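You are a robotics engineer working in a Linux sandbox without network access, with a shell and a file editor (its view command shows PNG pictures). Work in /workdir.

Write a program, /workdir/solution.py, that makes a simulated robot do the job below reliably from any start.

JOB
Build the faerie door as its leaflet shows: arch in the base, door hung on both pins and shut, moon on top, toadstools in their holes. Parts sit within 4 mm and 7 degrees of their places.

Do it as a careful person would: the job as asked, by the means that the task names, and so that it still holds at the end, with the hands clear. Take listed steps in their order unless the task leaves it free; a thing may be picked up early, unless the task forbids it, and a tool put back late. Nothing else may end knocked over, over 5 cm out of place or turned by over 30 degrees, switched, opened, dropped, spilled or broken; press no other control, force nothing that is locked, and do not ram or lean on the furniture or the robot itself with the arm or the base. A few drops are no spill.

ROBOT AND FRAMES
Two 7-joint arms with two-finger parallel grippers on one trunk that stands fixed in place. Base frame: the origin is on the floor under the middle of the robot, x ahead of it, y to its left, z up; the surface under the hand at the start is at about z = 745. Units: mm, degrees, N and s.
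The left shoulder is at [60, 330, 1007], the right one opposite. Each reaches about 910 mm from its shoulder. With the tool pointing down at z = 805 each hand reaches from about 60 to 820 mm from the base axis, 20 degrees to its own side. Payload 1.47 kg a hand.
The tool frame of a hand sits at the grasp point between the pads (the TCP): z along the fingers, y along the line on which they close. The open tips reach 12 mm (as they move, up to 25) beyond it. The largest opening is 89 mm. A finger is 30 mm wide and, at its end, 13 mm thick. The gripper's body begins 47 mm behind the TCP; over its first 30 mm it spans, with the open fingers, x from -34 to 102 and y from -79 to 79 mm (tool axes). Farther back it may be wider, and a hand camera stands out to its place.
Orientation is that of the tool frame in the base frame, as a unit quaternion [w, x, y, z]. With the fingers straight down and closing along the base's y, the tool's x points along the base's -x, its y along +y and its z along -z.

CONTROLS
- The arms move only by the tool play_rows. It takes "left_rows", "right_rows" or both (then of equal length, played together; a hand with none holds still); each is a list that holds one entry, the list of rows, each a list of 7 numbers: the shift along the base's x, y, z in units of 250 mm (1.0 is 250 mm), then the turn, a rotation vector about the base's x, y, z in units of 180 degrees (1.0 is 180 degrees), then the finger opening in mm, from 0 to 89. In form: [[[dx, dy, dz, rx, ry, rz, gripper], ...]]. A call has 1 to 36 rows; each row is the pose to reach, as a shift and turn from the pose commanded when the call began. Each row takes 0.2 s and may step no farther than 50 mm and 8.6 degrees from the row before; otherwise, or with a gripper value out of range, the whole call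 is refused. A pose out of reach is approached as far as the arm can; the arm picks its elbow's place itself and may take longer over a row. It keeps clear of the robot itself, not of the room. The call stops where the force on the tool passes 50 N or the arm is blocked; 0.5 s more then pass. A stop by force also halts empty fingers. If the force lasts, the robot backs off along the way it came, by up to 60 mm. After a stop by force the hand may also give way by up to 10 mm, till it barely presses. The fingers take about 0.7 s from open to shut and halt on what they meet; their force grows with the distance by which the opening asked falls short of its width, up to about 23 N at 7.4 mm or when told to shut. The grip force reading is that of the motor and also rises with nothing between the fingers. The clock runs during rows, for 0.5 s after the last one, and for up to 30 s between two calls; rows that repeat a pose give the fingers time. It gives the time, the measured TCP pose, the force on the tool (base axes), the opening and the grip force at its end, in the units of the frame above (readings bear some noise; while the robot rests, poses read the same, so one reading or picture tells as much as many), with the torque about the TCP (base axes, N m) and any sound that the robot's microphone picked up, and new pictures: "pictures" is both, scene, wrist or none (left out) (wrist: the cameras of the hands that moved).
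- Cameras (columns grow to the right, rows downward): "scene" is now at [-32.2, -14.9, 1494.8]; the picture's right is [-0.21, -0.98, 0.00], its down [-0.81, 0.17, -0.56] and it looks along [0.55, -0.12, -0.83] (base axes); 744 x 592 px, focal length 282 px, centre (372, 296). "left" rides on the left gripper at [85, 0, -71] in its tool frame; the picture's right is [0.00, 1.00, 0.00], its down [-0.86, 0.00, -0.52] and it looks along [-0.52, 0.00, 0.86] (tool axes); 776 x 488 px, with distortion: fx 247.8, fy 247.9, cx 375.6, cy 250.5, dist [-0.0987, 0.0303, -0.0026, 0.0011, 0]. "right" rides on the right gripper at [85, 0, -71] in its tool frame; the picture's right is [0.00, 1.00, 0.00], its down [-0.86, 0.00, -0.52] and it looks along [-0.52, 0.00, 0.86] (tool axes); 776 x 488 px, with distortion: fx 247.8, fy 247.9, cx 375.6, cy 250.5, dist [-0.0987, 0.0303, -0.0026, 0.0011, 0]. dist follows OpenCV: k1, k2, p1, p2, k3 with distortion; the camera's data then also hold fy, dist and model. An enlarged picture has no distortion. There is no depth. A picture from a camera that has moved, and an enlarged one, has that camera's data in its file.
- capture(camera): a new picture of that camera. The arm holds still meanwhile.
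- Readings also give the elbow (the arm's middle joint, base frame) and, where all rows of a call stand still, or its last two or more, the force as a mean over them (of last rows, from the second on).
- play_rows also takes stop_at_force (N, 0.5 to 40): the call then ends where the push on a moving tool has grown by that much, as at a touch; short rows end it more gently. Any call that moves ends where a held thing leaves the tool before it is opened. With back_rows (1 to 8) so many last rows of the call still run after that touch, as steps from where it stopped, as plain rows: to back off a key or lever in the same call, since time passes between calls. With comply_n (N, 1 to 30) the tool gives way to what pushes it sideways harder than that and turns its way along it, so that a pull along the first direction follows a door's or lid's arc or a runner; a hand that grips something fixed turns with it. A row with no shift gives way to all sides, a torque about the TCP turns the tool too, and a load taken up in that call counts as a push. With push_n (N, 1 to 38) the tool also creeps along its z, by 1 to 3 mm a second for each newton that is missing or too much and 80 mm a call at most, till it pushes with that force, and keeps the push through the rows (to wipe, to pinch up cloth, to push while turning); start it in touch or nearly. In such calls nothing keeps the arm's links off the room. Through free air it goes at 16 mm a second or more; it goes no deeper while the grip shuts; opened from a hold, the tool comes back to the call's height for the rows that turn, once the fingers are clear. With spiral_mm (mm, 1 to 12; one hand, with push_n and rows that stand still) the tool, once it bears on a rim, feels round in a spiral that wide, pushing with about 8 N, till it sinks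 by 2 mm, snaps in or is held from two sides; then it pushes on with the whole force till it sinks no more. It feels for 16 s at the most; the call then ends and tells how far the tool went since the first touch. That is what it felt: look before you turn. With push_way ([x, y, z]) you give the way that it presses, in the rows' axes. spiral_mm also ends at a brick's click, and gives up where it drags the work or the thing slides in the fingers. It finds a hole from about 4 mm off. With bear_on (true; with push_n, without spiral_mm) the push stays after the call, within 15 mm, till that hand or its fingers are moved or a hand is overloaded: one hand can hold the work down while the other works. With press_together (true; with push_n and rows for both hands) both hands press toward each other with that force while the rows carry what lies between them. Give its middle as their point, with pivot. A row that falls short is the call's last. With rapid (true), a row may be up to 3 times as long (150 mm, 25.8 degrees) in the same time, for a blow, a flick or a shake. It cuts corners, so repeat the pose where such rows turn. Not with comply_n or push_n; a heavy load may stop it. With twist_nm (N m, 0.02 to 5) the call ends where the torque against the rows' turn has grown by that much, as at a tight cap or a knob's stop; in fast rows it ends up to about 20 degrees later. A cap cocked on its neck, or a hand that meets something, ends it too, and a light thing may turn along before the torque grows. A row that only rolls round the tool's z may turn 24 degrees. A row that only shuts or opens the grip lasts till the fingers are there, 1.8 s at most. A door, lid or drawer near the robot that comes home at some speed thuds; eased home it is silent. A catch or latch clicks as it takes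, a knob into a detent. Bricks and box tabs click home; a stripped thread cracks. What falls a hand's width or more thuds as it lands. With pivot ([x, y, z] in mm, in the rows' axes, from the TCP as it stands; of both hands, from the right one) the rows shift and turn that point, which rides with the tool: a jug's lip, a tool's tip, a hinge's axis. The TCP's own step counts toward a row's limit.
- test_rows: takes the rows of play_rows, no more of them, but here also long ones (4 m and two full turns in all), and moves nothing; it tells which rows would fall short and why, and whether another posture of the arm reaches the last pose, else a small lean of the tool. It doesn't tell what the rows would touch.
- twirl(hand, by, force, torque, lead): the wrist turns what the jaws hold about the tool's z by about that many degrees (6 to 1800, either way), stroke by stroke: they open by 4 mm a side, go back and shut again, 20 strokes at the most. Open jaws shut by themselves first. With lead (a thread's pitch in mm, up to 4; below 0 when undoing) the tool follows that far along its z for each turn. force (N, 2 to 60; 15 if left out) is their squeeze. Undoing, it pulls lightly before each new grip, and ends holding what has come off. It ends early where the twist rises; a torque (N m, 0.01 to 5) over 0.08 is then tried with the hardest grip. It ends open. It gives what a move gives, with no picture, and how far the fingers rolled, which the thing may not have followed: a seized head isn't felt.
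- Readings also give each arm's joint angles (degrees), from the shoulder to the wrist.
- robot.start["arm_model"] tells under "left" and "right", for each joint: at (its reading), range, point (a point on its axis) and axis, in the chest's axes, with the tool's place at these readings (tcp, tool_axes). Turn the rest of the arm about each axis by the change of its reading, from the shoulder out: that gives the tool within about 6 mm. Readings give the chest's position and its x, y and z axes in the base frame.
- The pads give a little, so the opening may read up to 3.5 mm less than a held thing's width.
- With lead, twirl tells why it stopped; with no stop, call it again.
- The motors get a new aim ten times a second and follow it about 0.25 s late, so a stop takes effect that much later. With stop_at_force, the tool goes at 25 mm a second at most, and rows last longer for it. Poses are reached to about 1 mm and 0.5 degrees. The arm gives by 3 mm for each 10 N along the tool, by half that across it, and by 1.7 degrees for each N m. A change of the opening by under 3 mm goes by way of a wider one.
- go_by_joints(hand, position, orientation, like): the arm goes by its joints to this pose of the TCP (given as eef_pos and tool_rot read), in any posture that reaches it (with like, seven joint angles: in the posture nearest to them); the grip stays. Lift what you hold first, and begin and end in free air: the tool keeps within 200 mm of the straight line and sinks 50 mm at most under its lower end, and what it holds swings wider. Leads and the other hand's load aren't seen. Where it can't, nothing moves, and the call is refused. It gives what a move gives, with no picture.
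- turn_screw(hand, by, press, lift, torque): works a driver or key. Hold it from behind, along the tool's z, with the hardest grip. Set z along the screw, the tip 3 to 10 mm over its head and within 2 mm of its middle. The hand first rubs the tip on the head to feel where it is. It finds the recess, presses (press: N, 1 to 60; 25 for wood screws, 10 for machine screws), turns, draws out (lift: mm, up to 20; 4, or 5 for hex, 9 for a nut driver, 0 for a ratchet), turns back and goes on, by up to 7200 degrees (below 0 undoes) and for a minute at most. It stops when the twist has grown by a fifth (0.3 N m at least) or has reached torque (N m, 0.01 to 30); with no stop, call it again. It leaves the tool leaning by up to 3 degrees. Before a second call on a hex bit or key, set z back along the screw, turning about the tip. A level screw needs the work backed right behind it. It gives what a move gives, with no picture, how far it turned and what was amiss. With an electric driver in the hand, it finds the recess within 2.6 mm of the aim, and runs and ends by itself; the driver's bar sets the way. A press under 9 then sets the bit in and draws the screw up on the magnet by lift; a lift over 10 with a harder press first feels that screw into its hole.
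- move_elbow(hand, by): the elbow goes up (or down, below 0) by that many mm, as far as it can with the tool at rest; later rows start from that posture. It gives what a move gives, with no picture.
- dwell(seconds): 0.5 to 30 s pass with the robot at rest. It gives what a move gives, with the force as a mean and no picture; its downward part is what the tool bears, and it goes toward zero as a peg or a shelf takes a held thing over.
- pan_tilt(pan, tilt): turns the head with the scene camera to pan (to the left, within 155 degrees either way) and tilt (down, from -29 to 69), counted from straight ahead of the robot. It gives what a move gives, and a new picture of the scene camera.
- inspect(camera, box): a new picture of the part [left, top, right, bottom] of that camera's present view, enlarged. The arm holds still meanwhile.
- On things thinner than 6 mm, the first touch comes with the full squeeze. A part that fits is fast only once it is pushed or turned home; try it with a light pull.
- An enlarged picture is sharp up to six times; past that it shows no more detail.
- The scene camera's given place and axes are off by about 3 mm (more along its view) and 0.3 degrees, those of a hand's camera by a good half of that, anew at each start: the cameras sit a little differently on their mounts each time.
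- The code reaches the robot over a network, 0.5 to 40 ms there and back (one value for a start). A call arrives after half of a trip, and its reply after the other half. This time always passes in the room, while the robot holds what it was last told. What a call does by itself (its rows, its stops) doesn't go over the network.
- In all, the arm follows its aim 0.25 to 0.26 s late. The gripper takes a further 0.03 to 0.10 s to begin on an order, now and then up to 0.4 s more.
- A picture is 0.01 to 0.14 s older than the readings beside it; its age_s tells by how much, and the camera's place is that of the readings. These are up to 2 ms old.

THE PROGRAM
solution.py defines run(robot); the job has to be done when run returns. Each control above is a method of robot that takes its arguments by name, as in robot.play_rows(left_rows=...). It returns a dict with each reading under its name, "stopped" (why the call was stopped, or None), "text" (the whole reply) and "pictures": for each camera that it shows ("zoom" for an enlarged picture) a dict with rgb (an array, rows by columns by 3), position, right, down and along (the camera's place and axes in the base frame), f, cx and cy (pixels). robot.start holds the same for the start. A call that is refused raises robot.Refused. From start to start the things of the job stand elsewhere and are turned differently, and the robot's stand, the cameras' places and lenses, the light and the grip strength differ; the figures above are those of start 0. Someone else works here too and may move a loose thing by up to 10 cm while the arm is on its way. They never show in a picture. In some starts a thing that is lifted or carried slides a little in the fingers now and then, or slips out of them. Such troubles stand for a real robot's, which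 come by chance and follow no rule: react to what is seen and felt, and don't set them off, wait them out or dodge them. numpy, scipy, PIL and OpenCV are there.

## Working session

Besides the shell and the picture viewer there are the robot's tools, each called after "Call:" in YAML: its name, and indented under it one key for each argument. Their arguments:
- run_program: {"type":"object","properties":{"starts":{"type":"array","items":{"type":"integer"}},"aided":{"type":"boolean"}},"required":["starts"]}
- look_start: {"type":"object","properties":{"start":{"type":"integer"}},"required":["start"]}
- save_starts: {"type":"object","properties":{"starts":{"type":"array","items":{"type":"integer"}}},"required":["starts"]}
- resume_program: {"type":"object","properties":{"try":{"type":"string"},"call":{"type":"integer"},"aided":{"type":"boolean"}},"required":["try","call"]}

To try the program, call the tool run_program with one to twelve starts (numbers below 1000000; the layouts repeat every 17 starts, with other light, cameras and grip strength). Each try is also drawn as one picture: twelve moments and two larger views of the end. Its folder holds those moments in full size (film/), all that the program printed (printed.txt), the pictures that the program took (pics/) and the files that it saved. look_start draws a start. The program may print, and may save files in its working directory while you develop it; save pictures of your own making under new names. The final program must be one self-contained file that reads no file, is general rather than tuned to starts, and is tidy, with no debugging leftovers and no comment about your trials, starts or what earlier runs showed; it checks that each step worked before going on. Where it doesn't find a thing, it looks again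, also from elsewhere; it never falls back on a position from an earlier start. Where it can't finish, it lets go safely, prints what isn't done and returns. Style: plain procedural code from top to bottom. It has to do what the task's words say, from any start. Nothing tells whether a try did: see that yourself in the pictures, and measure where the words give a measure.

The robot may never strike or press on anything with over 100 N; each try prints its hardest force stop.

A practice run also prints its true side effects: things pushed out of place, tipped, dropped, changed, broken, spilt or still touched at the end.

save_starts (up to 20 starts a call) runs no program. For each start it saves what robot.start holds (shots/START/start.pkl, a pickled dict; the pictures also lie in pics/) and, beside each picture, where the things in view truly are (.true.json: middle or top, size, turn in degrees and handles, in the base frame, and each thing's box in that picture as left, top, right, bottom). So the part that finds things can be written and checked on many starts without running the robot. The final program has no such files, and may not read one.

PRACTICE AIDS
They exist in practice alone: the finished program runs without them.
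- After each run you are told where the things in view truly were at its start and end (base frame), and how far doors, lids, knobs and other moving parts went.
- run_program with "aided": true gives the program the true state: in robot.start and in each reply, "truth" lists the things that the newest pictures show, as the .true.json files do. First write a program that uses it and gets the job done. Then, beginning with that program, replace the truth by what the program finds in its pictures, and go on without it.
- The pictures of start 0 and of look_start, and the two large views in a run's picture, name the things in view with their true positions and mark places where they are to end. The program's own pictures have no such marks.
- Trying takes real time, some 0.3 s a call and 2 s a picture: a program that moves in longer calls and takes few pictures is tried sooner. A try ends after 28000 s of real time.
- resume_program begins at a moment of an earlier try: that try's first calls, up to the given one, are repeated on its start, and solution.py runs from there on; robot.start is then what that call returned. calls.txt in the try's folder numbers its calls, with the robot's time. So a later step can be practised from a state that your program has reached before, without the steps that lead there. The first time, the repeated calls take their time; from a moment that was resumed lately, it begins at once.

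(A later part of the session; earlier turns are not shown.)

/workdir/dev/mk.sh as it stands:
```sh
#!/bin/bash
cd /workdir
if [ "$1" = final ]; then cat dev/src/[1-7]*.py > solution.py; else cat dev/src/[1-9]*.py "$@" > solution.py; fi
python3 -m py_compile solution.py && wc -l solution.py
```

View /workdir/runs/057_start215/film.png

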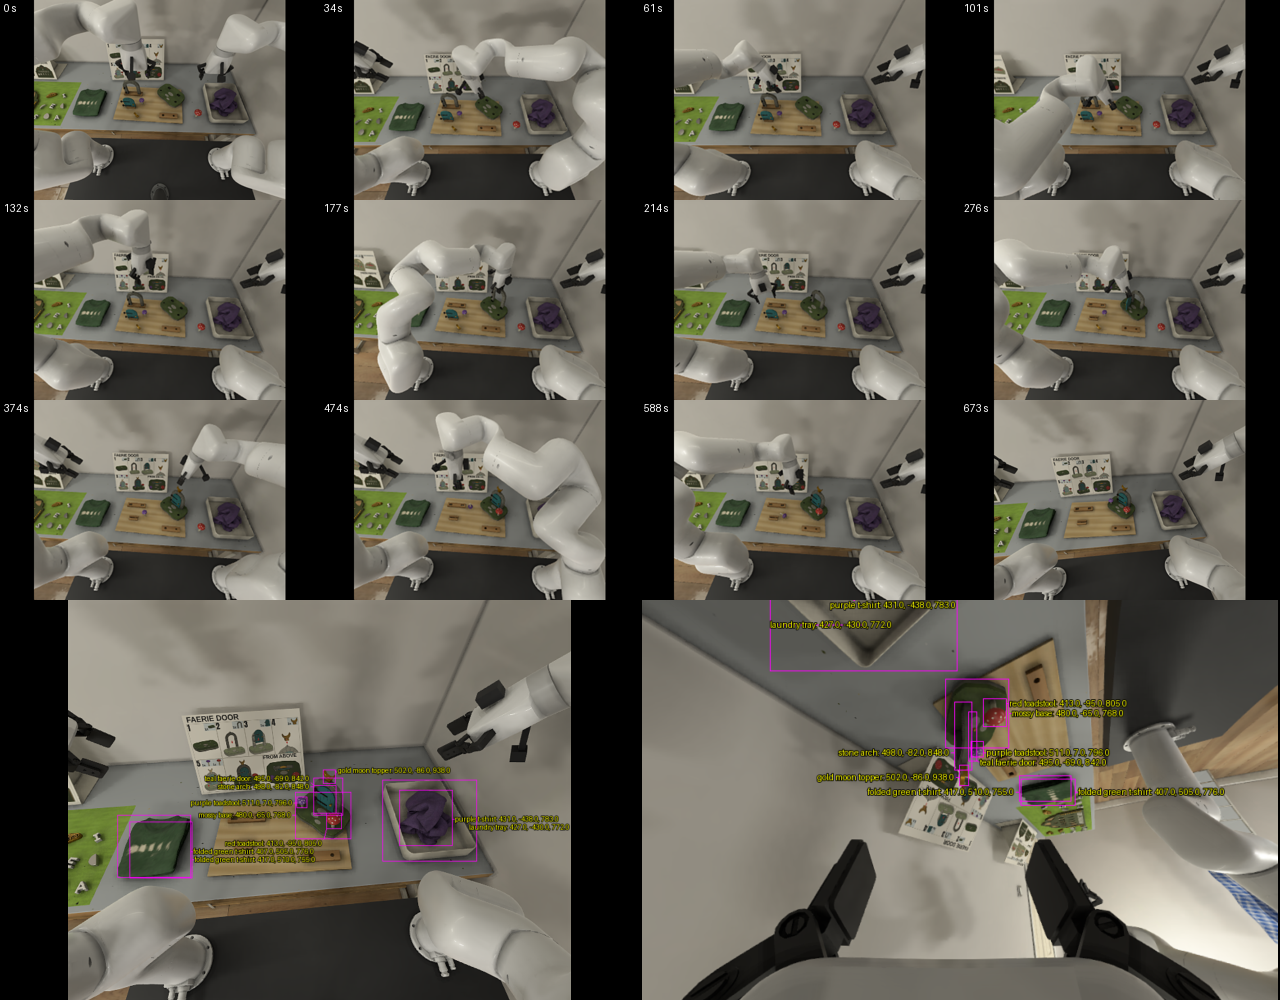

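Call:
run_program:
  starts: [225,226,227,228,229,230,231,232,233,234,235,236]

```text
start 225: the program ran to its end; ended at 589 s after 261 calls; force stops 0; side effects: none; picture: runs/058_start225/film.png
truly, at the start (base frame, mm): mossy base middle [560.0, -49.0, 768.0], turned -9.0 degrees; stone arch middle [531.0, 184.0, 835.0], turned -90.0 degrees; teal faerie door middle [423.0, 192.0, 810.0], turned -90.0 degrees; gold moon topper middle [463.0, 115.0, 772.0], turned -39.0 degrees; red toadstool middle [462.0, -211.0, 783.0], turned -55.0 degrees; purple toadstool middle [292.0, -29.0, 774.0], turned -140.0 degrees; faerie door project board middle [468.0, 54.0, 755.0], turned -90.0 degrees; purple t-shirt middle [481.0, -438.0, 783.0]; laundry tray middle [477.0, -430.0, 772.0], turned -90.0 degrees; door leaflet middle [762.0, 295.0, 878.0], turned -92.0 degrees; folded green t-shirt middle [457.0, 505.0, 776.0], turned -89.0 degrees
truly, at the end (base frame, mm): mossy base middle [560.0, -49.0, 768.0], turned -8.0 degrees; stone arch middle [564.0, -25.0, 848.0], turned -8.0 degrees; teal faerie door middle [555.0, -34.0, 842.0], turned -8.0 degrees; gold moon topper middle [565.0, -19.0, 938.0], turned -8.0 degrees; red toadstool middle [624.0, -85.0, 805.0], turned -54.0 degrees; purple toadstool middle [483.0, -66.0, 796.0], turned -136.0 degrees; folded green t-shirt middle [457.0, 505.0, 776.0], turned -89.0 degrees; purple t-shirt middle [481.0, -438.0, 783.0]; folded green t-shirt middle [467.0, 510.0, 755.0], turned -91.0 degrees; laundry tray middle [477.0, -430.0, 772.0], turned -90.0 degrees
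arch: the arch left the fingers
The faerie door is built.

start 226: the program ran to its end; ended at 1181 s after 427 calls; force stops 0; side effects: none; picture: runs/058_start226/film.png
truly, at the start (base frame, mm): mossy base middle [509.0, -199.0, 768.0], turned -44.0 degrees; stone arch middle [489.0, 83.0, 835.0], turned -90.0 degrees; teal faerie door middle [380.0, 91.0, 810.0], turned -90.0 degrees; gold moon topper middle [338.0, -303.0, 752.0], turned -138.0 degrees; red toadstool middle [261.0, 58.0, 783.0], turned -77.0 degrees; purple toadstool middle [442.0, -33.0, 783.0], turned -170.0 degrees; door leaflet middle [693.0, 227.0, 878.0], turned -88.0 degrees; faerie door project board middle [424.0, -47.0, 755.0], turned -90.0 degrees; purple t-shirt middle [431.0, -538.0, 783.0]
truly, at the end (base frame, mm): mossy base middle [509.0, -199.0, 768.0], turned -44.0 degrees; stone arch middle [526.0, -182.0, 848.0], turned -44.0 degrees; teal faerie door middle [513.0, -184.0, 842.0], turned -44.0 degrees; gold moon topper middle [324.0, -45.0, 761.0], turned -91.0 degrees; red toadstool middle [261.0, 58.0, 783.0], turned -77.0 degrees; purple toadstool middle [442.0, -33.0, 783.0], turned -170.0 degrees; folded green t-shirt middle [407.0, 405.0, 776.0], turned -89.0 degrees; folded green t-shirt middle [417.0, 410.0, 755.0], turned -91.0 degrees; purple t-shirt middle [431.0, -538.0, 783.0]
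moon: the moon left the fingers
moon: the moon is not where it was
moon: the moon left the fingers
moon: the moon left the fingers
Not done: moon, red, purple

start 227: the program ran to its end; ended at 719 s after 323 calls; force stops 0; side effects: none; picture: runs/058_start227/film.png
truly, at the start (base frame, mm): mossy base middle [626.0, -206.0, 768.0], turned -68.0 degrees; stone arch middle [580.0, 40.0, 835.0], turned -90.0 degrees; teal faerie door middle [472.0, 48.0, 810.0], turned -90.0 degrees; gold moon topper middle [341.0, -272.0, 760.0], turned -156.0 degrees; red toadstool middle [379.0, -313.0, 766.0], turned -175.0 degrees; purple toadstool middle [338.0, -204.0, 774.0], turned 13.0 degrees; faerie door project board middle [517.0, -90.0, 755.0], turned -90.0 degrees
truly, at the end (base frame, mm): mossy base middle [626.0, -206.0, 768.0], turned -68.0 degrees; stone arch middle [649.0, -197.0, 848.0], turned -68.0 degrees; teal faerie door middle [636.0, -194.0, 842.0], turned -68.0 degrees; gold moon topper middle [656.0, -195.0, 938.0], turned -68.0 degrees; red toadstool middle [627.0, -279.0, 805.0], turned 168.0 degrees; purple toadstool middle [571.0, -148.0, 796.0], turned 13.0 degrees; folded green t-shirt middle [507.0, 356.0, 776.0], turned -89.0 degrees; folded green t-shirt middle [517.0, 360.0, 755.0], turned -91.0 degrees; sign letter a middle [387.0, 547.0, 751.0], turned -70.0 degrees
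The faerie door is built.

start 228: the program ran to its end; ended at 536 s after 234 calls; force stops 0; side effects: none; picture: runs/058_start228/film.png
truly, at the start (base frame, mm): mossy base middle [614.0, -78.0, 768.0], turned 91.0 degrees; stone arch middle [580.0, 140.0, 835.0], turned -90.0 degrees; teal faerie door middle [472.0, 148.0, 810.0], turned -90.0 degrees; gold moon topper middle [346.0, 112.0, 763.0], turned -75.0 degrees; red toadstool middle [479.0, 57.0, 792.0], turned 71.0 degrees; purple toadstool middle [378.0, -123.0, 783.0], turned -103.0 degrees; faerie door project board middle [517.0, 10.0, 755.0], turned -90.0 degrees; purple t-shirt middle [531.0, -488.0, 783.0]; laundry tray middle [527.0, -480.0, 772.0], turned -90.0 degrees
truly, at the end (base frame, mm): mossy base middle [614.0, -78.0, 768.0], turned 91.0 degrees; stone arch middle [590.0, -78.0, 848.0], turned 91.0 degrees; teal faerie door middle [600.0, -85.0, 842.0], turned 92.0 degrees; gold moon topper middle [583.0, -78.0, 938.0], turned -89.0 degrees; red toadstool middle [639.0, -9.0, 805.0], turned 74.0 degrees; purple toadstool middle [645.0, -151.0, 796.0], turned -99.0 degrees; folded green t-shirt middle [507.0, 456.0, 776.0], turned -89.0 degrees; folded green t-shirt middle [517.0, 460.0, 755.0], turned -91.0 degrees; purple t-shirt middle [531.0, -488.0, 783.0]
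The faerie door is built.

start 229: the program ran to its end; ended at 600 s after 265 calls; force stops 0; side effects: none; picture: runs/058_start229/film.png
truly, at the start (base frame, mm): mossy base middle [490.0, -262.0, 768.0], turned -97.0 degrees; stone arch middle [521.0, 8.0, 835.0], turned -90.0 degrees; teal faerie door middle [413.0, 15.0, 810.0], turned -90.0 degrees; gold moon topper middle [633.0, -165.0, 763.0], turned 58.0 degrees; red toadstool middle [638.0, -81.0, 783.0], turned 9.0 degrees; purple toadstool middle [373.0, -399.0, 774.0], turned -138.0 degrees; faerie door project board middle [459.0, -123.0, 755.0], turned -90.0 degrees; door leaflet middle [786.0, 111.0, 878.0], turned -91.0 degrees; folded green t-shirt middle [457.0, 305.0, 776.0], turned -89.0 degrees; folded green t-shirt middle [467.0, 310.0, 755.0], turned -91.0 degrees; purple t-shirt middle [481.0, -638.0, 783.0]; laundry tray middle [477.0, -630.0, 772.0], turned -90.0 degrees
truly, at the end (base frame, mm): mossy base middle [490.0, -262.0, 768.0], turned -97.0 degrees; stone arch middle [514.0, -266.0, 848.0], turned -97.0 degrees; teal faerie door middle [505.0, -257.0, 842.0], turned -97.0 degrees; gold moon topper middle [521.0, -267.0, 938.0], turned 83.0 degrees; red toadstool middle [455.0, -327.0, 805.0], turned 8.0 degrees; purple toadstool middle [471.0, -185.0, 796.0], turned -144.0 degrees; folded green t-shirt middle [457.0, 305.0, 776.0], turned -89.0 degrees; folded green t-shirt middle [467.0, 310.0, 755.0], turned -91.0 degrees; half moon middle [422.0, 503.0, 751.0], turned -65.0 degrees; sign letter a middle [337.0, 497.0, 751.0], turned -70.0 degrees
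door: the door left the fingers
The faerie door is built.

start 230: the program ran to its end; ended at 557 s after 241 calls; force stops 0; side effects: none; picture: runs/058_start230/film.png
truly, at the start (base frame, mm): mossy base middle [633.0, -77.0, 768.0], turned -22.0 degrees; stone arch middle [582.0, 199.0, 835.0], turned -90.0 degrees; teal faerie door middle [473.0, 207.0, 810.0], turned -90.0 degrees; gold moon topper middle [343.0, 49.0, 763.0], turned 48.0 degrees; red toadstool middle [444.0, 106.0, 792.0], turned 72.0 degrees; purple toadstool middle [353.0, -148.0, 774.0], turned -32.0 degrees; faerie door project board middle [519.0, 69.0, 755.0], turned -90.0 degrees; folded green t-shirt middle [507.0, 506.0, 776.0], turned -89.0 degrees; folded green t-shirt middle [517.0, 510.0, 755.0], turned -91.0 degrees
truly, at the end (base frame, mm): mossy base middle [633.0, -77.0, 768.0], turned -22.0 degrees; stone arch middle [642.0, -54.0, 848.0], turned -22.0 degrees; teal faerie door middle [631.0, -60.0, 842.0], turned -21.0 degrees; gold moon topper middle [644.0, -47.0, 938.0], turned 157.0 degrees; red toadstool middle [686.0, -126.0, 805.0], turned 74.0 degrees; purple toadstool middle [555.0, -76.0, 796.0], turned -33.0 degrees; folded green t-shirt middle [507.0, 506.0, 776.0], turned -89.0 degrees; purple t-shirt middle [531.0, -438.0, 783.0]; folded green t-shirt middle [517.0, 510.0, 755.0], turned -91.0 degrees
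The faerie door is built.

start 231: the program ran to its end; ended at 549 s after 248 calls; force stops 0; side effects: none; picture: runs/058_start231/film.png
truly, at the start (base frame, mm): mossy base middle [571.0, -259.0, 768.0], turned -26.0 degrees; stone arch middle [530.0, 40.0, 835.0], turned -90.0 degrees; teal faerie door middle [422.0, 48.0, 810.0], turned -90.0 degrees; gold moon topper middle [442.0, -49.0, 772.0], turned 76.0 degrees; red toadstool middle [307.0, -134.0, 783.0], turned -164.0 degrees; purple toadstool middle [391.0, -312.0, 783.0], turned -21.0 degrees; purple t-shirt middle [481.0, -588.0, 783.0]; laundry tray middle [477.0, -580.0, 772.0], turned -90.0 degrees; faerie door project board middle [467.0, -90.0, 755.0], turned -90.0 degrees; door leaflet middle [779.0, 113.0, 878.0], turned -95.0 degrees
truly, at the end (base frame, mm): mossy base middle [571.0, -259.0, 768.0], turned -26.0 degrees; stone arch middle [583.0, -237.0, 848.0], turned -25.0 degrees; teal faerie door middle [571.0, -243.0, 842.0], turned -25.0 degrees; gold moon topper middle [586.0, -231.0, 938.0], turned 156.0 degrees; red toadstool middle [621.0, -312.0, 805.0], turned -165.0 degrees; purple toadstool middle [493.0, -253.0, 796.0], turned -20.0 degrees; folded green t-shirt middle [457.0, 355.0, 776.0], turned -89.0 degrees; folded green t-shirt middle [467.0, 360.0, 755.0], turned -91.0 degrees; half moon middle [422.0, 553.0, 751.0], turned -65.0 degrees; sign letter a middle [337.0, 547.0, 751.0], turned -70.0 degrees
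The faerie door is built.

start 232: the program ran to its end; ended at 527 s after 250 calls; force stops 0; side effects: none; picture: runs/058_start232/film.png
truly, at the start (base frame, mm): mossy base middle [480.0, -65.0, 768.0], turned -134.0 degrees; stone arch middle [484.0, 213.0, 835.0], turned -92.0 degrees; teal faerie door middle [376.0, 225.0, 810.0], turned -92.0 degrees; gold moon topper middle [307.0, 163.0, 772.0], turned -128.0 degrees; red toadstool middle [322.0, -233.0, 783.0], turned 139.0 degrees; purple toadstool middle [408.0, 138.0, 783.0], turned 166.0 degrees; faerie door project board middle [416.0, 85.0, 755.0], turned -92.0 degrees; door leaflet middle [731.0, 200.0, 878.0], turned -89.0 degrees; purple t-shirt middle [431.0, -438.0, 783.0]; folded green t-shirt middle [407.0, 505.0, 776.0], turned -89.0 degrees; laundry tray middle [427.0, -430.0, 772.0], turned -90.0 degrees
truly, at the end (base frame, mm): mossy base middle [480.0, -65.0, 768.0], turned -134.0 degrees; stone arch middle [498.0, -82.0, 848.0], turned -134.0 degrees; teal faerie door middle [496.0, -69.0, 842.0], turned -134.0 degrees; gold moon topper middle [502.0, -87.0, 938.0], turned -134.0 degrees; red toadstool middle [414.0, -95.0, 805.0], turned 135.0 degrees; purple toadstool middle [511.0, 8.0, 796.0], turned 167.0 degrees; purple t-shirt middle [431.0, -438.0, 783.0]; folded green t-shirt middle [407.0, 505.0, 776.0], turned -89.0 degrees; laundry tray middle [427.0, -430.0, 772.0], turned -90.0 degrees; folded green t-shirt middle [417.0, 510.0, 755.0], turned -91.0 degrees
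The faerie door is built.

start 233: the program ran to its end; ended at 503 s after 232 calls; force stops 0; side effects: none; picture: runs/058_start233/film.png
truly, at the start (base frame, mm): mossy base middle [506.0, -314.0, 768.0], turned -147.0 degrees; stone arch middle [594.0, 11.0, 835.0], turned -97.0 degrees; teal faerie door middle [487.0, 33.0, 810.0], turned -97.0 degrees; gold moon topper middle [496.0, -68.0, 772.0], turned -113.0 degrees; red toadstool middle [346.0, -216.0, 783.0], turned 123.0 degrees; purple toadstool middle [377.0, -92.0, 783.0], turned 131.0 degrees; faerie door project board middle [514.0, -110.0, 755.0], turned -97.0 degrees; purple t-shirt middle [531.0, -588.0, 783.0]; laundry tray middle [527.0, -580.0, 772.0], turned -90.0 degrees
truly, at the end (base frame, mm): mossy base middle [506.0, -314.0, 768.0], turned -147.0 degrees; stone arch middle [520.0, -335.0, 848.0], turned -147.0 degrees; teal faerie door middle [521.0, -322.0, 842.0], turned -146.0 degrees; gold moon topper middle [523.0, -340.0, 938.0], turned -147.0 degrees; red toadstool middle [434.0, -330.0, 805.0], turned 126.0 degrees; purple toadstool middle [553.0, -250.0, 796.0], turned 132.0 degrees; folded green t-shirt middle [507.0, 355.0, 776.0], turned -89.0 degrees; folded green t-shirt middle [517.0, 359.0, 755.0], turned -91.0 degrees; sign letter a middle [387.0, 547.0, 751.0], turned -70.0 degrees
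The faerie door is built.

start 234: the program ran to its end; ended at 533 s after 250 calls; force stops 0; side effects: none; picture: runs/058_start234/film.png
truly, at the start (base frame, mm): mossy base middle [481.0, -158.0, 768.0], turned 161.0 degrees; stone arch middle [513.0, 103.0, 835.0], turned -94.0 degrees; teal faerie door middle [405.0, 119.0, 810.0], turned -94.0 degrees; gold moon topper middle [620.0, 96.0, 763.0], turned -90.0 degrees; red toadstool middle [305.0, -9.0, 792.0], turned -121.0 degrees; purple toadstool middle [365.0, -344.0, 774.0], turned -115.0 degrees; faerie door project board middle [440.0, -22.0, 755.0], turned -94.0 degrees; door leaflet middle [770.0, 159.0, 878.0], turned -97.0 degrees; folded green t-shirt middle [457.0, 405.0, 776.0], turned -89.0 degrees; folded green t-shirt middle [467.0, 410.0, 755.0], turned -91.0 degrees; purple t-shirt middle [481.0, -538.0, 783.0]
truly, at the end (base frame, mm): mossy base middle [481.0, -158.0, 768.0], turned 161.0 degrees; stone arch middle [473.0, -181.0, 848.0], turned 161.0 degrees; teal faerie door middle [483.0, -174.0, 842.0], turned 162.0 degrees; gold moon topper middle [470.0, -187.0, 938.0], turned 161.0 degrees; red toadstool middle [425.0, -110.0, 805.0], turned -124.0 degrees; purple toadstool middle [560.0, -154.0, 796.0], turned -115.0 degrees; folded green t-shirt middle [457.0, 405.0, 776.0], turned -89.0 degrees; folded green t-shirt middle [467.0, 410.0, 755.0], turned -91.0 degrees
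The faerie door is built.

start 235: the program crashed; ended at 465 s after 188 calls; force stops 0; side effects: none; picture: runs/058_start235/film.png
truly, at the start (base frame, mm): mossy base middle [544.0, -176.0, 768.0], turned -7.0 degrees; stone arch middle [480.0, 90.0, 835.0], turned -90.0 degrees; teal faerie door middle [372.0, 98.0, 810.0], turned -90.0 degrees; gold moon topper middle [251.0, -76.0, 763.0], turned 58.0 degrees; red toadstool middle [503.0, -50.0, 792.0], turned -34.0 degrees; purple toadstool middle [390.0, 16.0, 783.0], turned 121.0 degrees; faerie door project board middle [417.0, -40.0, 755.0], turned -90.0 degrees; purple t-shirt middle [431.0, -538.0, 783.0]; laundry tray middle [427.0, -530.0, 772.0], turned -90.0 degrees; folded green t-shirt middle [407.0, 405.0, 776.0], turned -89.0 degrees; door leaflet middle [732.0, 179.0, 878.0], turned -86.0 degrees; folded green t-shirt middle [417.0, 410.0, 755.0], turned -91.0 degrees
truly, at the end (base frame, mm): mossy base middle [544.0, -176.0, 768.0], turned -7.0 degrees; stone arch middle [548.0, -151.0, 848.0], turned -6.0 degrees; teal faerie door middle [539.0, -161.0, 842.0], turned -6.0 degrees; gold moon topper middle [548.0, -145.0, 938.0], turned -5.0 degrees; red toadstool middle [609.0, -211.0, 805.0], turned -24.0 degrees; purple toadstool middle [390.0, 16.0, 783.0], turned 121.0 degrees; folded green t-shirt middle [407.0, 405.0, 776.0], turned -89.0 degrees; folded green t-shirt middle [417.0, 410.0, 755.0], turned -91.0 degrees; faerie door project board middle [417.0, -40.0, 755.0], turned -90.0 degrees
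Traceback (most recent call last):
  File "solution.py", line 2123, in run
    while left and fit_part(left[0]):
                   ~~~~~~~~^^^^^^^^^
  File "solution.py", line 2048, in fit_part
    if (not host_ready(name) and not fit_part(host)) or not locate(name):
                                                            ~~~~~~^^^^^^
  File "solution.py", line 1356, in locate
    survey()
    ~~~~~~^^
  File "solution.py", line 1322, in survey
    confirm_furniture(name, shots)
    ~~~~~~~~~~~~~~~~~^^^^^^^^^^^^^
  File "solution.py", line 1286, in confirm_furniture
    T, sure = best_of((T, sure), search_furniture(name, shots))
                                 ~~~~~~~~~~~~~~~~^^^^^^^^^^^^^
  File "solution.py", line 1195, in search_furniture
    return search_flat(name, shots, z + 9 * (name == 'base'), ((near, -480), (far, 480)))
  File "solution.py", line 1181, in search_flat
    for guess, score in climb(SHAPES[name], Rs, ps, shots, in_the_way(name, False), np.array([X, Y]), np.array([Z])):
                        ~~~~~^^^^^^^^^^^^^^^^^^^^^^^^^^^^^^^^^^^^^^^^^^^^^^^^^^^^^^^^^^^^^^^^^^^^^^^^^^^^^^^^^^^^^^^
  File "solution.py", line 519, in climb
    scores = coverage(skin[:count], layers[:count], Rs, ps, shots, maps)
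  File "solution.py", line 506, in coverage
    return 4 * total / len(skin) / len(shots)
           ~~~~~~~~~~~~~~~~~~~~~~^~~~~~~~~~~~
ZeroDivisionError: float division by zero

start 236: the program ran to its end; ended at 607 s after 266 calls; force stops 0; side effects: none; picture: runs/058_start236/film.png
truly, at the start (base frame, mm): mossy base middle [489.0, -66.0, 768.0], turned -154.0 degrees; stone arch middle [488.0, 109.0, 835.0], turned -91.0 degrees; teal faerie door middle [380.0, 118.0, 810.0], turned -91.0 degrees; gold moon topper middle [262.0, 51.0, 763.0], turned 141.0 degrees; red toadstool middle [604.0, 148.0, 762.0], turned 98.0 degrees; purple toadstool middle [234.0, -173.0, 774.0], turned -16.0 degrees; faerie door project board middle [422.0, -20.0, 755.0], turned -91.0 degrees; door leaflet middle [738.0, 209.0, 878.0], turned -89.0 degrees; folded green t-shirt middle [407.0, 455.0, 776.0], turned -89.0 degrees; folded green t-shirt middle [417.0, 460.0, 755.0], turned -91.0 degrees
truly, at the end (base frame, mm): mossy base middle [489.0, -66.0, 768.0], turned -154.0 degrees; stone arch middle [499.0, -89.0, 848.0], turned -154.0 degrees; teal faerie door middle [502.0, -76.0, 842.0], turned -153.0 degrees; gold moon topper middle [503.0, -95.0, 938.0], turned -154.0 degrees; red toadstool middle [416.0, -72.0, 805.0], turned 92.0 degrees; purple toadstool middle [542.0, -8.0, 796.0], turned -18.0 degrees; folded green t-shirt middle [407.0, 455.0, 776.0], turned -89.0 degrees; folded green t-shirt middle [417.0, 460.0, 755.0], turned -91.0 degrees; purple t-shirt middle [431.0, -488.0, 783.0]; laundry tray middle [427.0, -480.0, 772.0], turned -90.0 degrees
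door: the door left the fingers
The faerie door is built.
```

```bash
cd /workdir; tail -32 runs/058_start235/calls.txt | cut -c1-260; ls runs/058_start235/pics | tail -8; ls runs/058_start235/film
```

```text
157 384.1 s play_rows
158 384.1 s inspect
159 395.5 s play_rows
160 397.2 s play_rows
161 397.2 s inspect
162 398.0 s play_rows
163 398.7 s play_rows
164 401.5 s play_rows
165 403.4 s play_rows
166 406.1 s play_rows
167 406.2 s inspect
168 406.2 s inspect
169 406.3 s inspect
170 433.9 s play_rows
171 439.8 s play_rows
172 441.1 s play_rows
173 441.1 s inspect
174 441.3 s inspect
175 441.3 s inspect
176 441.4 s inspect
177 443.3 s play_rows
178 444.0 s play_rows
179 447.9 s play_rows
180 447.9 s inspect
181 447.9 s inspect
182 448.0 s inspect
183 450.3 s play_rows
184 452.8 s play_rows
185 459.3 s play_rows
186 460.3 s move_elbow
187 460.3 s inspect
188 465.1 s play_rows
211_zoom.json
211_zoom.png
212_zoom.json
212_zoom.png
213_zoom.json
213_zoom.png
219_zoom.json
219_zoom.png
00_0s.png
01_20s.png
02_44s.png
03_74s.png
04_99s.png
05_124s.png
06_153s.png
07_198s.png
08_257s.png
09_327s.png
10_395s.png
11_465s.png
```

View /workdir/runs/058_start235/film.png

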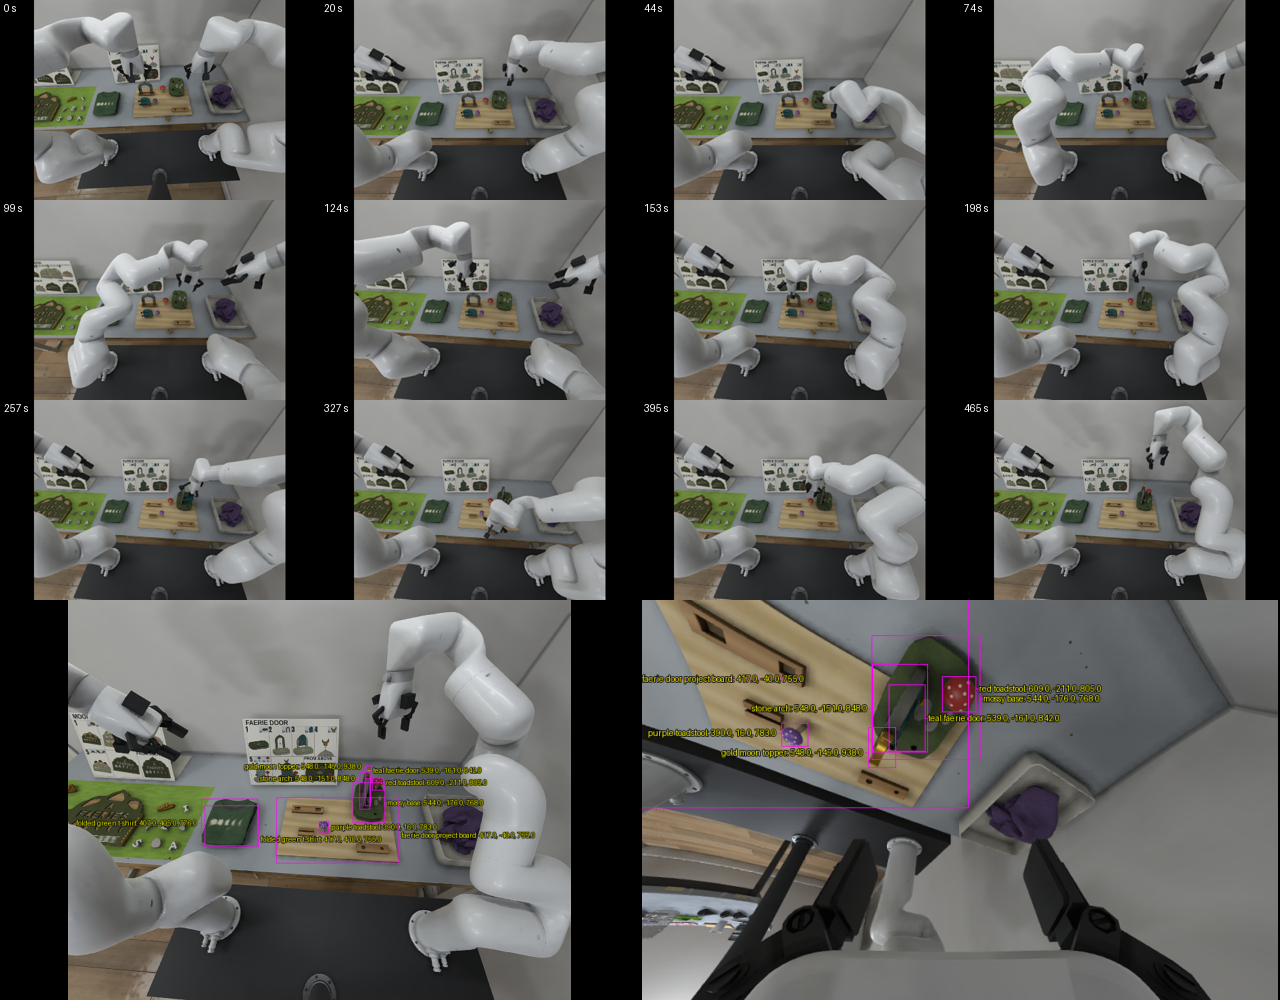

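View /workdir/runs/058_start226/film.png

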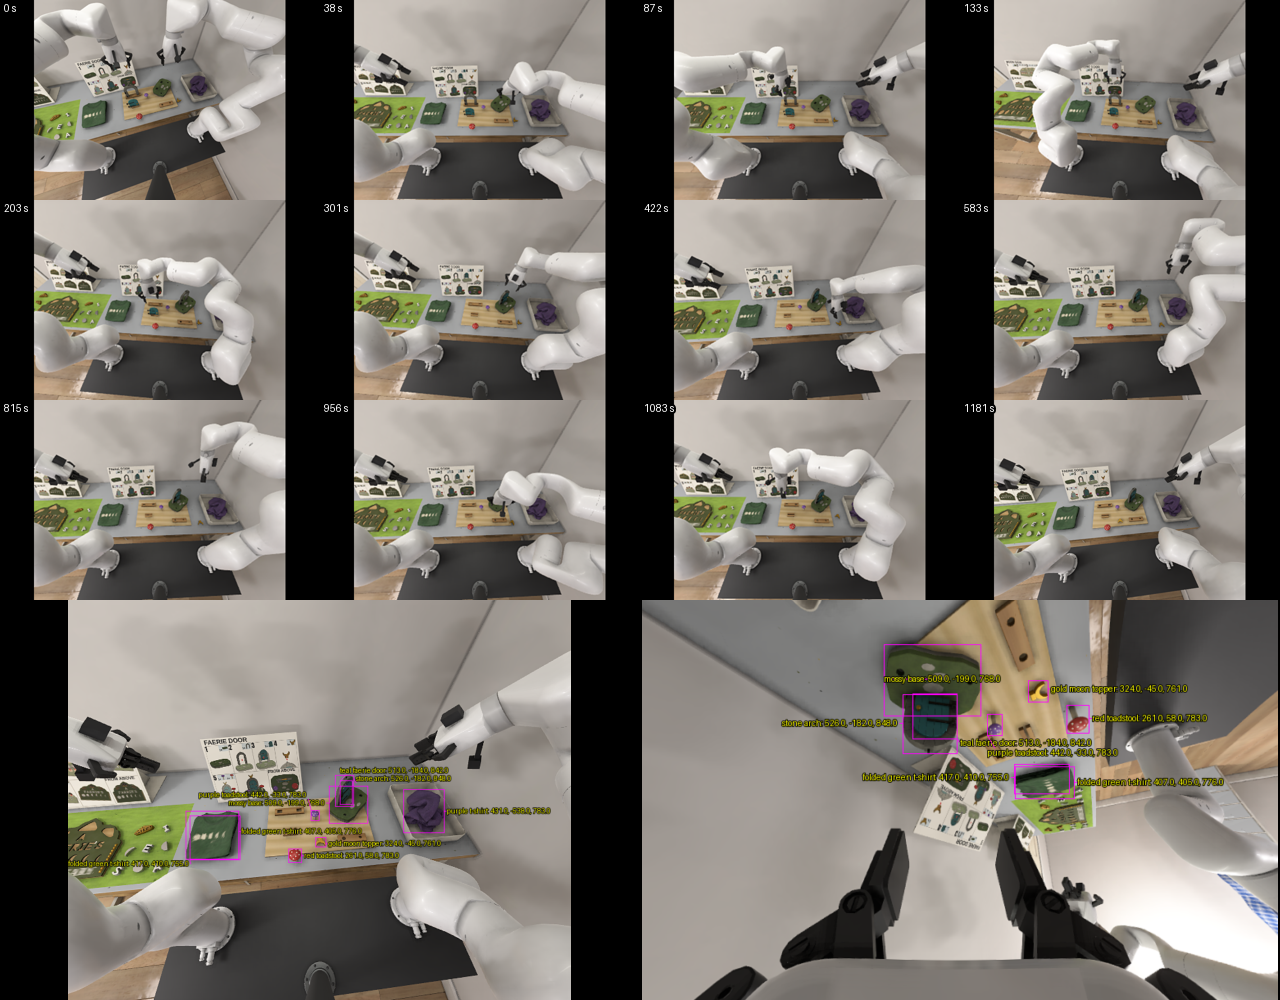

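```bash
cd /workdir; cat dev/src/90_dev.py; dev/mk.sh; cat runs/058_start235/pics/219_zoom.json | head -c 900; echo; cat dev/ed.py
```

```text
# ======== development logging
import time as _time, pickle as _pickle, os as _os, json as _json, traceback as _tb
_LOG = open('log.txt', 'w', buffering=1)
_os.makedirs('shots', exist_ok=True)
_MOST = [1000, 3600]
_D = dict(calls=0, depth=0, n=0, t0=_time.time())
np.set_printoptions(suppress=True, precision=1, linewidth=200)
def _d(x):
    if isinstance(x, np.ndarray) and x.shape == (4, 4):
        return f"<{x[0,3]:.1f},{x[1,3]:.1f},{x[2,3]:.1f} yaw{np.degrees(np.arctan2(x[1,0],x[0,0])):.1f} z({x[0,2]:.3f},{x[1,2]:.3f},{x[2,2]:.2f})>"
    if isinstance(x, dict):
        if 'rgb' in x: return f"#{x.get('n')}"
        if 'kind' in x: return f"grasp{x['kind']}c{x['cost']:.0f}{_d(x['T'])}"
        if 'host' in x: return f"goal({x['host']}{_d(x['seat'])})"
        return '{' + ','.join(f'{k}={_d(v)}' for k, v in list(x.items())[:3]) + '}' if 'planes' not in x else 'shape'
    if isinstance(x, (list, tuple)): return '[' + ','.join(_d(v) for v in x[:6]) + (f'..{len(x)}' if len(x) > 6 else '') + ']'
    if isinstance(x, np.ndarray): return str(x) if x.size < 8 else f'arr{x.shape}'
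    if isinstance(x, float): return f'{x:.2f}'
    return str(x)
def _log(*a): print(f"{_D['calls']:3d} {_time.time()-_D['t0']:4.0f}s " + ' ' * _D['depth'], *a, file=_LOG)
def _wrap(name, enter=True, nargs=3):
    f = globals()[name]
    def g(*a, **k):
        if enter: _log(name, *[_d(x) for x in a[:nargs]], k or '')
        _D['depth'] += 1; t = _time.time()
        try: r = f(*a, **k)
        except Setback as e:
            _log('!!', name, e); raise
        finally: _D['depth'] -= 1
        if not enter: _log(name, *[_d(x) for x in a[:nargs]], '->', _d(r), f'({_time.time()-t:.1f}s)')
        elif r is not None: _log(name, '->', _d(r))
        return r
    globals()[name] = g
for _n in 'take put lower let_go put_down straighten shut_door shove locate survey calibration_views fit_part unfinished recover line_up'.split(): _wrap(_n, nargs=3)
for _n in 'search search_flat plan_move door_angle next_move'.split(): _wrap(_n, False, 1)
_route = route
def route(*a, **k):
    t = _time.time(); r = _route(*a, **k)
    if r is None or _time.time() - t > 1.5: _log('route', _d(a[1]), _d(a[3]), r and len(r), f'{_time.time()-t:.1f}s')
    return r
_OFF = dict(base=(0,0,14),arch=(0,-6.3,81),door=(-8,-5,56.5),moon=(0,0,18),red=(0,0,38),purple=(0,0,29),board=(0,0,10.5),leaflet=(0,0,132.5),tray=(0,0,27.5))
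_NAMES = {'mossy base':'base','stone arch':'arch','teal faerie door':'door','gold moon topper':'moon','red toadstool':'red','purple toadstool':'purple','faerie door project board':'board','door leaflet':'leaflet','laundry tray':'tray'}
def _truth(name, T):
    for t in _D.get('truth') or ():
        if _NAMES.get(t['name']) == name and T is not None and 'tilt' in t:
            return f"ERR{apply(T,_OFF[name])-t['centre']} tilt{angle(T[:3,2],Z):.1f}/{t['tilt']} yaw{(np.degrees(np.arctan2(T[1,0],T[0,0]))-t['yaw']+180)%360-180:.1f}"
    return ''
_measure = measure
def measure(name, T, shots, *a, **k):
    r = _measure(name, T, shots, *a, **k)
    import sys
    who = sys._getframe(1).f_code.co_name
    if who == '<listcomp>': who = sys._getframe(2).f_code.co_name
    if who == 'measure_part': who = sys._getframe(2 + (sys._getframe(1).f_code.co_name == '<listcomp>')).f_code.co_name
    if who not in ('search', 'measure_hold', 'search_flat'):
        _log('measure', name, _d(shots), _d(r[0]), f'sure {r[1]:.2f} moved {np.array(apart(T, r[0]))}', _truth(name, r[0]))
        _pickle.dump((name, r[0], [s['n'] for s in shots], dict(WORLD)), open('fits.pkl', 'ab'))
    _D.setdefault('sures', []).append(round(r[1], 2))
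    return r
_hold = measure_hold
def measure_hold(hand, host):
    name, G = HELD[hand]; _D['sures'] = []; _D['al'] = []
    change = _hold(hand, host); r = HELD[hand][1]
    _log('hold', name, f"#{_D['n']-2}", _D['al'], 'shift', r[:3,3]-G[:3,3], 'turn', turn_vector(r[:3,:3]@G[:3,:3].T), _D['sures'], _truth(name, tool(hand) @ r))
    _pickle.dump((name, tool(hand) @ r, [_D['n']-2, _D['n']-1, _D['n']], dict(WORLD)), open('fits.pkl', 'ab'))
    return change
_align = align
def align(shot, name, reaches, doubt):
    c, m = _align(shot, name, reaches, doubt)
    _D.setdefault('al', []).append(round(m, 2)); _pickle.dump(c, open(f"shots/{shot['n']}.align", 'wb'))
    if doubt > 1: _log('align', name, c[:3,3], turn_vector(c[:3,:3]).round(2).tolist(), round(m, 2))
    return c, m
_photograph = photograph
def photograph(camera, *a, **k):
    s = _photograph(camera, *a, **k); _D['n'] += 1; s['n'] = _D['n']
    _pickle.dump(dict(jpg=cv2.imencode('.png', _D['raw'])[1], white=WHITE[camera], camera=s['camera'], f=s['f'], centre=s['centre'], cam=camera, mount=MOUNT[camera],
                      hands=[(round(STATE[h + '_grip_width']), tool(h)) for h in HANDS], world=dict(WORLD), links=[T for _, T in s['hands'][2:]], held=dict(HELD), truth=_D.get('truth')), open(f"shots/{s['n']}.pkl", 'wb'))
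    return s
_command = command
def command(control, **k):
    _D['calls'] += 1
    if _D['calls'] > _MOST[0] or _time.time() - _D['t0'] > _MOST[1]: raise RuntimeError('dev guard')
    r = _command(control, **k)
    if control == 'inspect':
        _D['raw'] = r['pictures']['zoom']['rgb']; _D['truth'] = (r.get('truth') or []) + ([] if _D.get('tc') != STATE.get('clock_moved') else _D.get('truth') or []); _D['tc'] = STATE.get('clock_moved')
    else: STATE['clock_moved'] = _D['calls']
    if 'heard' in r.get('text', ''): _log('HEARD', r['text'][r['text'].index('heard'):][:60].split('\n')[0])
    return r
_play = play
def play(hand, poses, opening=None, **k):
    r = _play(hand, poses, opening, **k)
    q = joints(hand); e = tool(hand)[:3,3] - poses[-1][:3,3]
    _log('play', hand[0], len(poses), _d(poses[-1]), 'e', e, f'{apart(tool(hand), poses[-1])[1]:.1f}', 'F', np.array(STATE[hand + '_wrist_force']), 'w', STATE[hand + '_grip_width'], 'q', q.round().astype(int), k.get('stop_at_force', ''), (r or '')[-60:].replace('; the commanded pose is now the measured one', ''), 'SPIRAL' if 'spiral_mm' in k else '')
    return r
_run = run
def run(robot):
    try: _run(robot)
    except Exception:
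        _tb.print_exc(file=_LOG); print(_tb.format_exc()[-900:])
    for n in PARTS:
        try: _log('END', n, _d(inverse(WORLD[homes(n)[0]['host']]) @ WORLD[n]))
        except KeyError: pass
    print('calls', _D['calls'], 'pics', _D['n'], 'clock', STATE.get('clock'), 'real', round(_time.time() - _D['t0']))
2237 solution.py
{"position": [722.6, -143.9, 1012.5], "right": [0.5062, -0.8624, 0.0028], "down": [-0.5989, -0.3492, 0.7207], "along": [-0.6205, -0.3665, -0.6933], "f": 1155.8, "cx": 389.0, "cy": 494.0, "age_s": 0.116}
def sub(f, *pairs):
    p=f'/workdir/dev/src/{f}'; import glob; p=glob.glob(p+'*')[0]; s=open(p).read()
    for a,b in zip(pairs[::2],pairs[1::2]):
        assert s.count(a)==1,(f,s.count(a),a[:80]); s=s.replace(a,b)
    open(p,'w').write(s)
def fn(f, name, new):
    """replace a whole top-level function"""
    import glob,re; p=glob.glob(f'/workdir/dev/src/{f}*')[0]; s=open(p).read()
    m=re.search(r'^def '+name+r'\(.*?(?=^\S|\Z)',s.replace('\n\n\n','\n\n\n'),re.S|re.M) 
    start=m.start(); rest=s[start:]; k=re.search(r'\n\n\n',rest); end=start+(k.start() if k else len(rest.rstrip('\n')))
    s=s[:start]+new.strip('\n')+s[end:] if new.strip() else s[:start]+s[end+3:]
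    open(p,'w').write(s)
```

Call:
run_program:
  starts: [235,226]

```text
start 235: the program ran to its end; ended at 466 s after 186 calls; force stops 0; side effects: none; picture: runs/059_start235/film.png
truly, at the start (base frame, mm): mossy base middle [544.0, -176.0, 768.0], turned -7.0 degrees; stone arch middle [480.0, 90.0, 835.0], turned -90.0 degrees; teal faerie door middle [372.0, 98.0, 810.0], turned -90.0 degrees; gold moon topper middle [251.0, -76.0, 763.0], turned 58.0 degrees; red toadstool middle [503.0, -50.0, 792.0], turned -34.0 degrees; purple toadstool middle [390.0, 16.0, 783.0], turned 121.0 degrees; faerie door project board middle [417.0, -40.0, 755.0], turned -90.0 degrees; purple t-shirt middle [431.0, -538.0, 783.0]; laundry tray middle [427.0, -530.0, 772.0], turned -90.0 degrees; folded green t-shirt middle [407.0, 405.0, 776.0], turned -89.0 degrees; door leaflet middle [732.0, 179.0, 878.0], turned -86.0 degrees; folded green t-shirt middle [417.0, 410.0, 755.0], turned -91.0 degrees
truly, at the end (base frame, mm): mossy base middle [544.0, -176.0, 768.0], turned -7.0 degrees; stone arch middle [547.0, -151.0, 848.0], turned -7.0 degrees; teal faerie door middle [538.0, -161.0, 842.0], turned -6.0 degrees; gold moon topper middle [548.0, -144.0, 938.0], turned -6.0 degrees; red toadstool middle [609.0, -211.0, 805.0], turned -45.0 degrees; purple toadstool middle [390.0, 16.0, 783.0], turned 121.0 degrees; folded green t-shirt middle [407.0, 405.0, 776.0], turned -89.0 degrees; folded green t-shirt middle [417.0, 410.0, 755.0], turned -91.0 degrees; faerie door project board middle [417.0, -40.0, 755.0], turned -90.0 degrees
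, search_furniture(name, shots))
                                 ~~~~~~~~~~~~~~~~^^^^^^^^^^^^^
  File "solution.py", line 1195, in search_furniture
    return search_flat(name, shots, z + 9 * (name == 'base'), ((near, -480), (far, 480)))
  File "solution.py", line 2160, in g
    try: r = f(*a, **k)
             ~^^^^^^^^^
  File "solution.py", line 1181, in search_flat
    for guess, score in climb(SHAPES[name], Rs, ps, shots, in_the_way(name, False), np.array([X, Y]), np.array([Z])):
                        ~~~~~^^^^^^^^^^^^^^^^^^^^^^^^^^^^^^^^^^^^^^^^^^^^^^^^^^^^^^^^^^^^^^^^^^^^^^^^^^^^^^^^^^^^^^^
  File "solution.py", line 519, in climb
    scores = coverage(skin[:count], layers[:count], Rs, ps, shots, maps)
  File "solution.py", line 506, in coverage
    return 4 * total / len(skin) / len(shots)
           ~~~~~~~~~~~~~~~~~~~~~~^~~~~~~~~~~~
ZeroDivisionError: float division by zero

calls 186 pics 80 clock 466.3 real 401

start 226: the program ran to its end; ended at 775 s after 320 calls; force stops 0; side effects: none; picture: runs/059_start226/film.png
truly, at the start (base frame, mm): mossy base middle [509.0, -199.0, 768.0], turned -44.0 degrees; stone arch middle [489.0, 83.0, 835.0], turned -90.0 degrees; teal faerie door middle [380.0, 91.0, 810.0], turned -90.0 degrees; gold moon topper middle [338.0, -303.0, 752.0], turned -138.0 degrees; red toadstool middle [261.0, 58.0, 783.0], turned -77.0 degrees; purple toadstool middle [442.0, -33.0, 783.0], turned -170.0 degrees; door leaflet middle [693.0, 227.0, 878.0], turned -88.0 degrees; faerie door project board middle [424.0, -47.0, 755.0], turned -90.0 degrees; purple t-shirt middle [431.0, -538.0, 783.0]
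truly, at the end (base frame, mm): mossy base middle [509.0, -199.0, 768.0], turned -44.0 degrees; stone arch middle [527.0, -182.0, 848.0], turned -44.0 degrees; teal faerie door middle [514.0, -184.0, 842.0], turned -44.0 degrees; gold moon topper middle [531.0, -177.0, 938.0], turned 135.0 degrees; red toadstool middle [539.0, -266.0, 805.0], turned -78.0 degrees; purple toadstool middle [436.0, -168.0, 796.0], turned -171.0 degrees; folded green t-shirt middle [407.0, 405.0, 776.0], turned -89.0 degrees; folded green t-shirt middle [417.0, 410.0, 755.0], turned -91.0 degrees; purple t-shirt middle [431.0, -538.0, 783.0]
moon: the moon left the fingers
moon: the moon left the fingers
The faerie door is built.
calls 320 pics 130 clock 774.7 real 659
```

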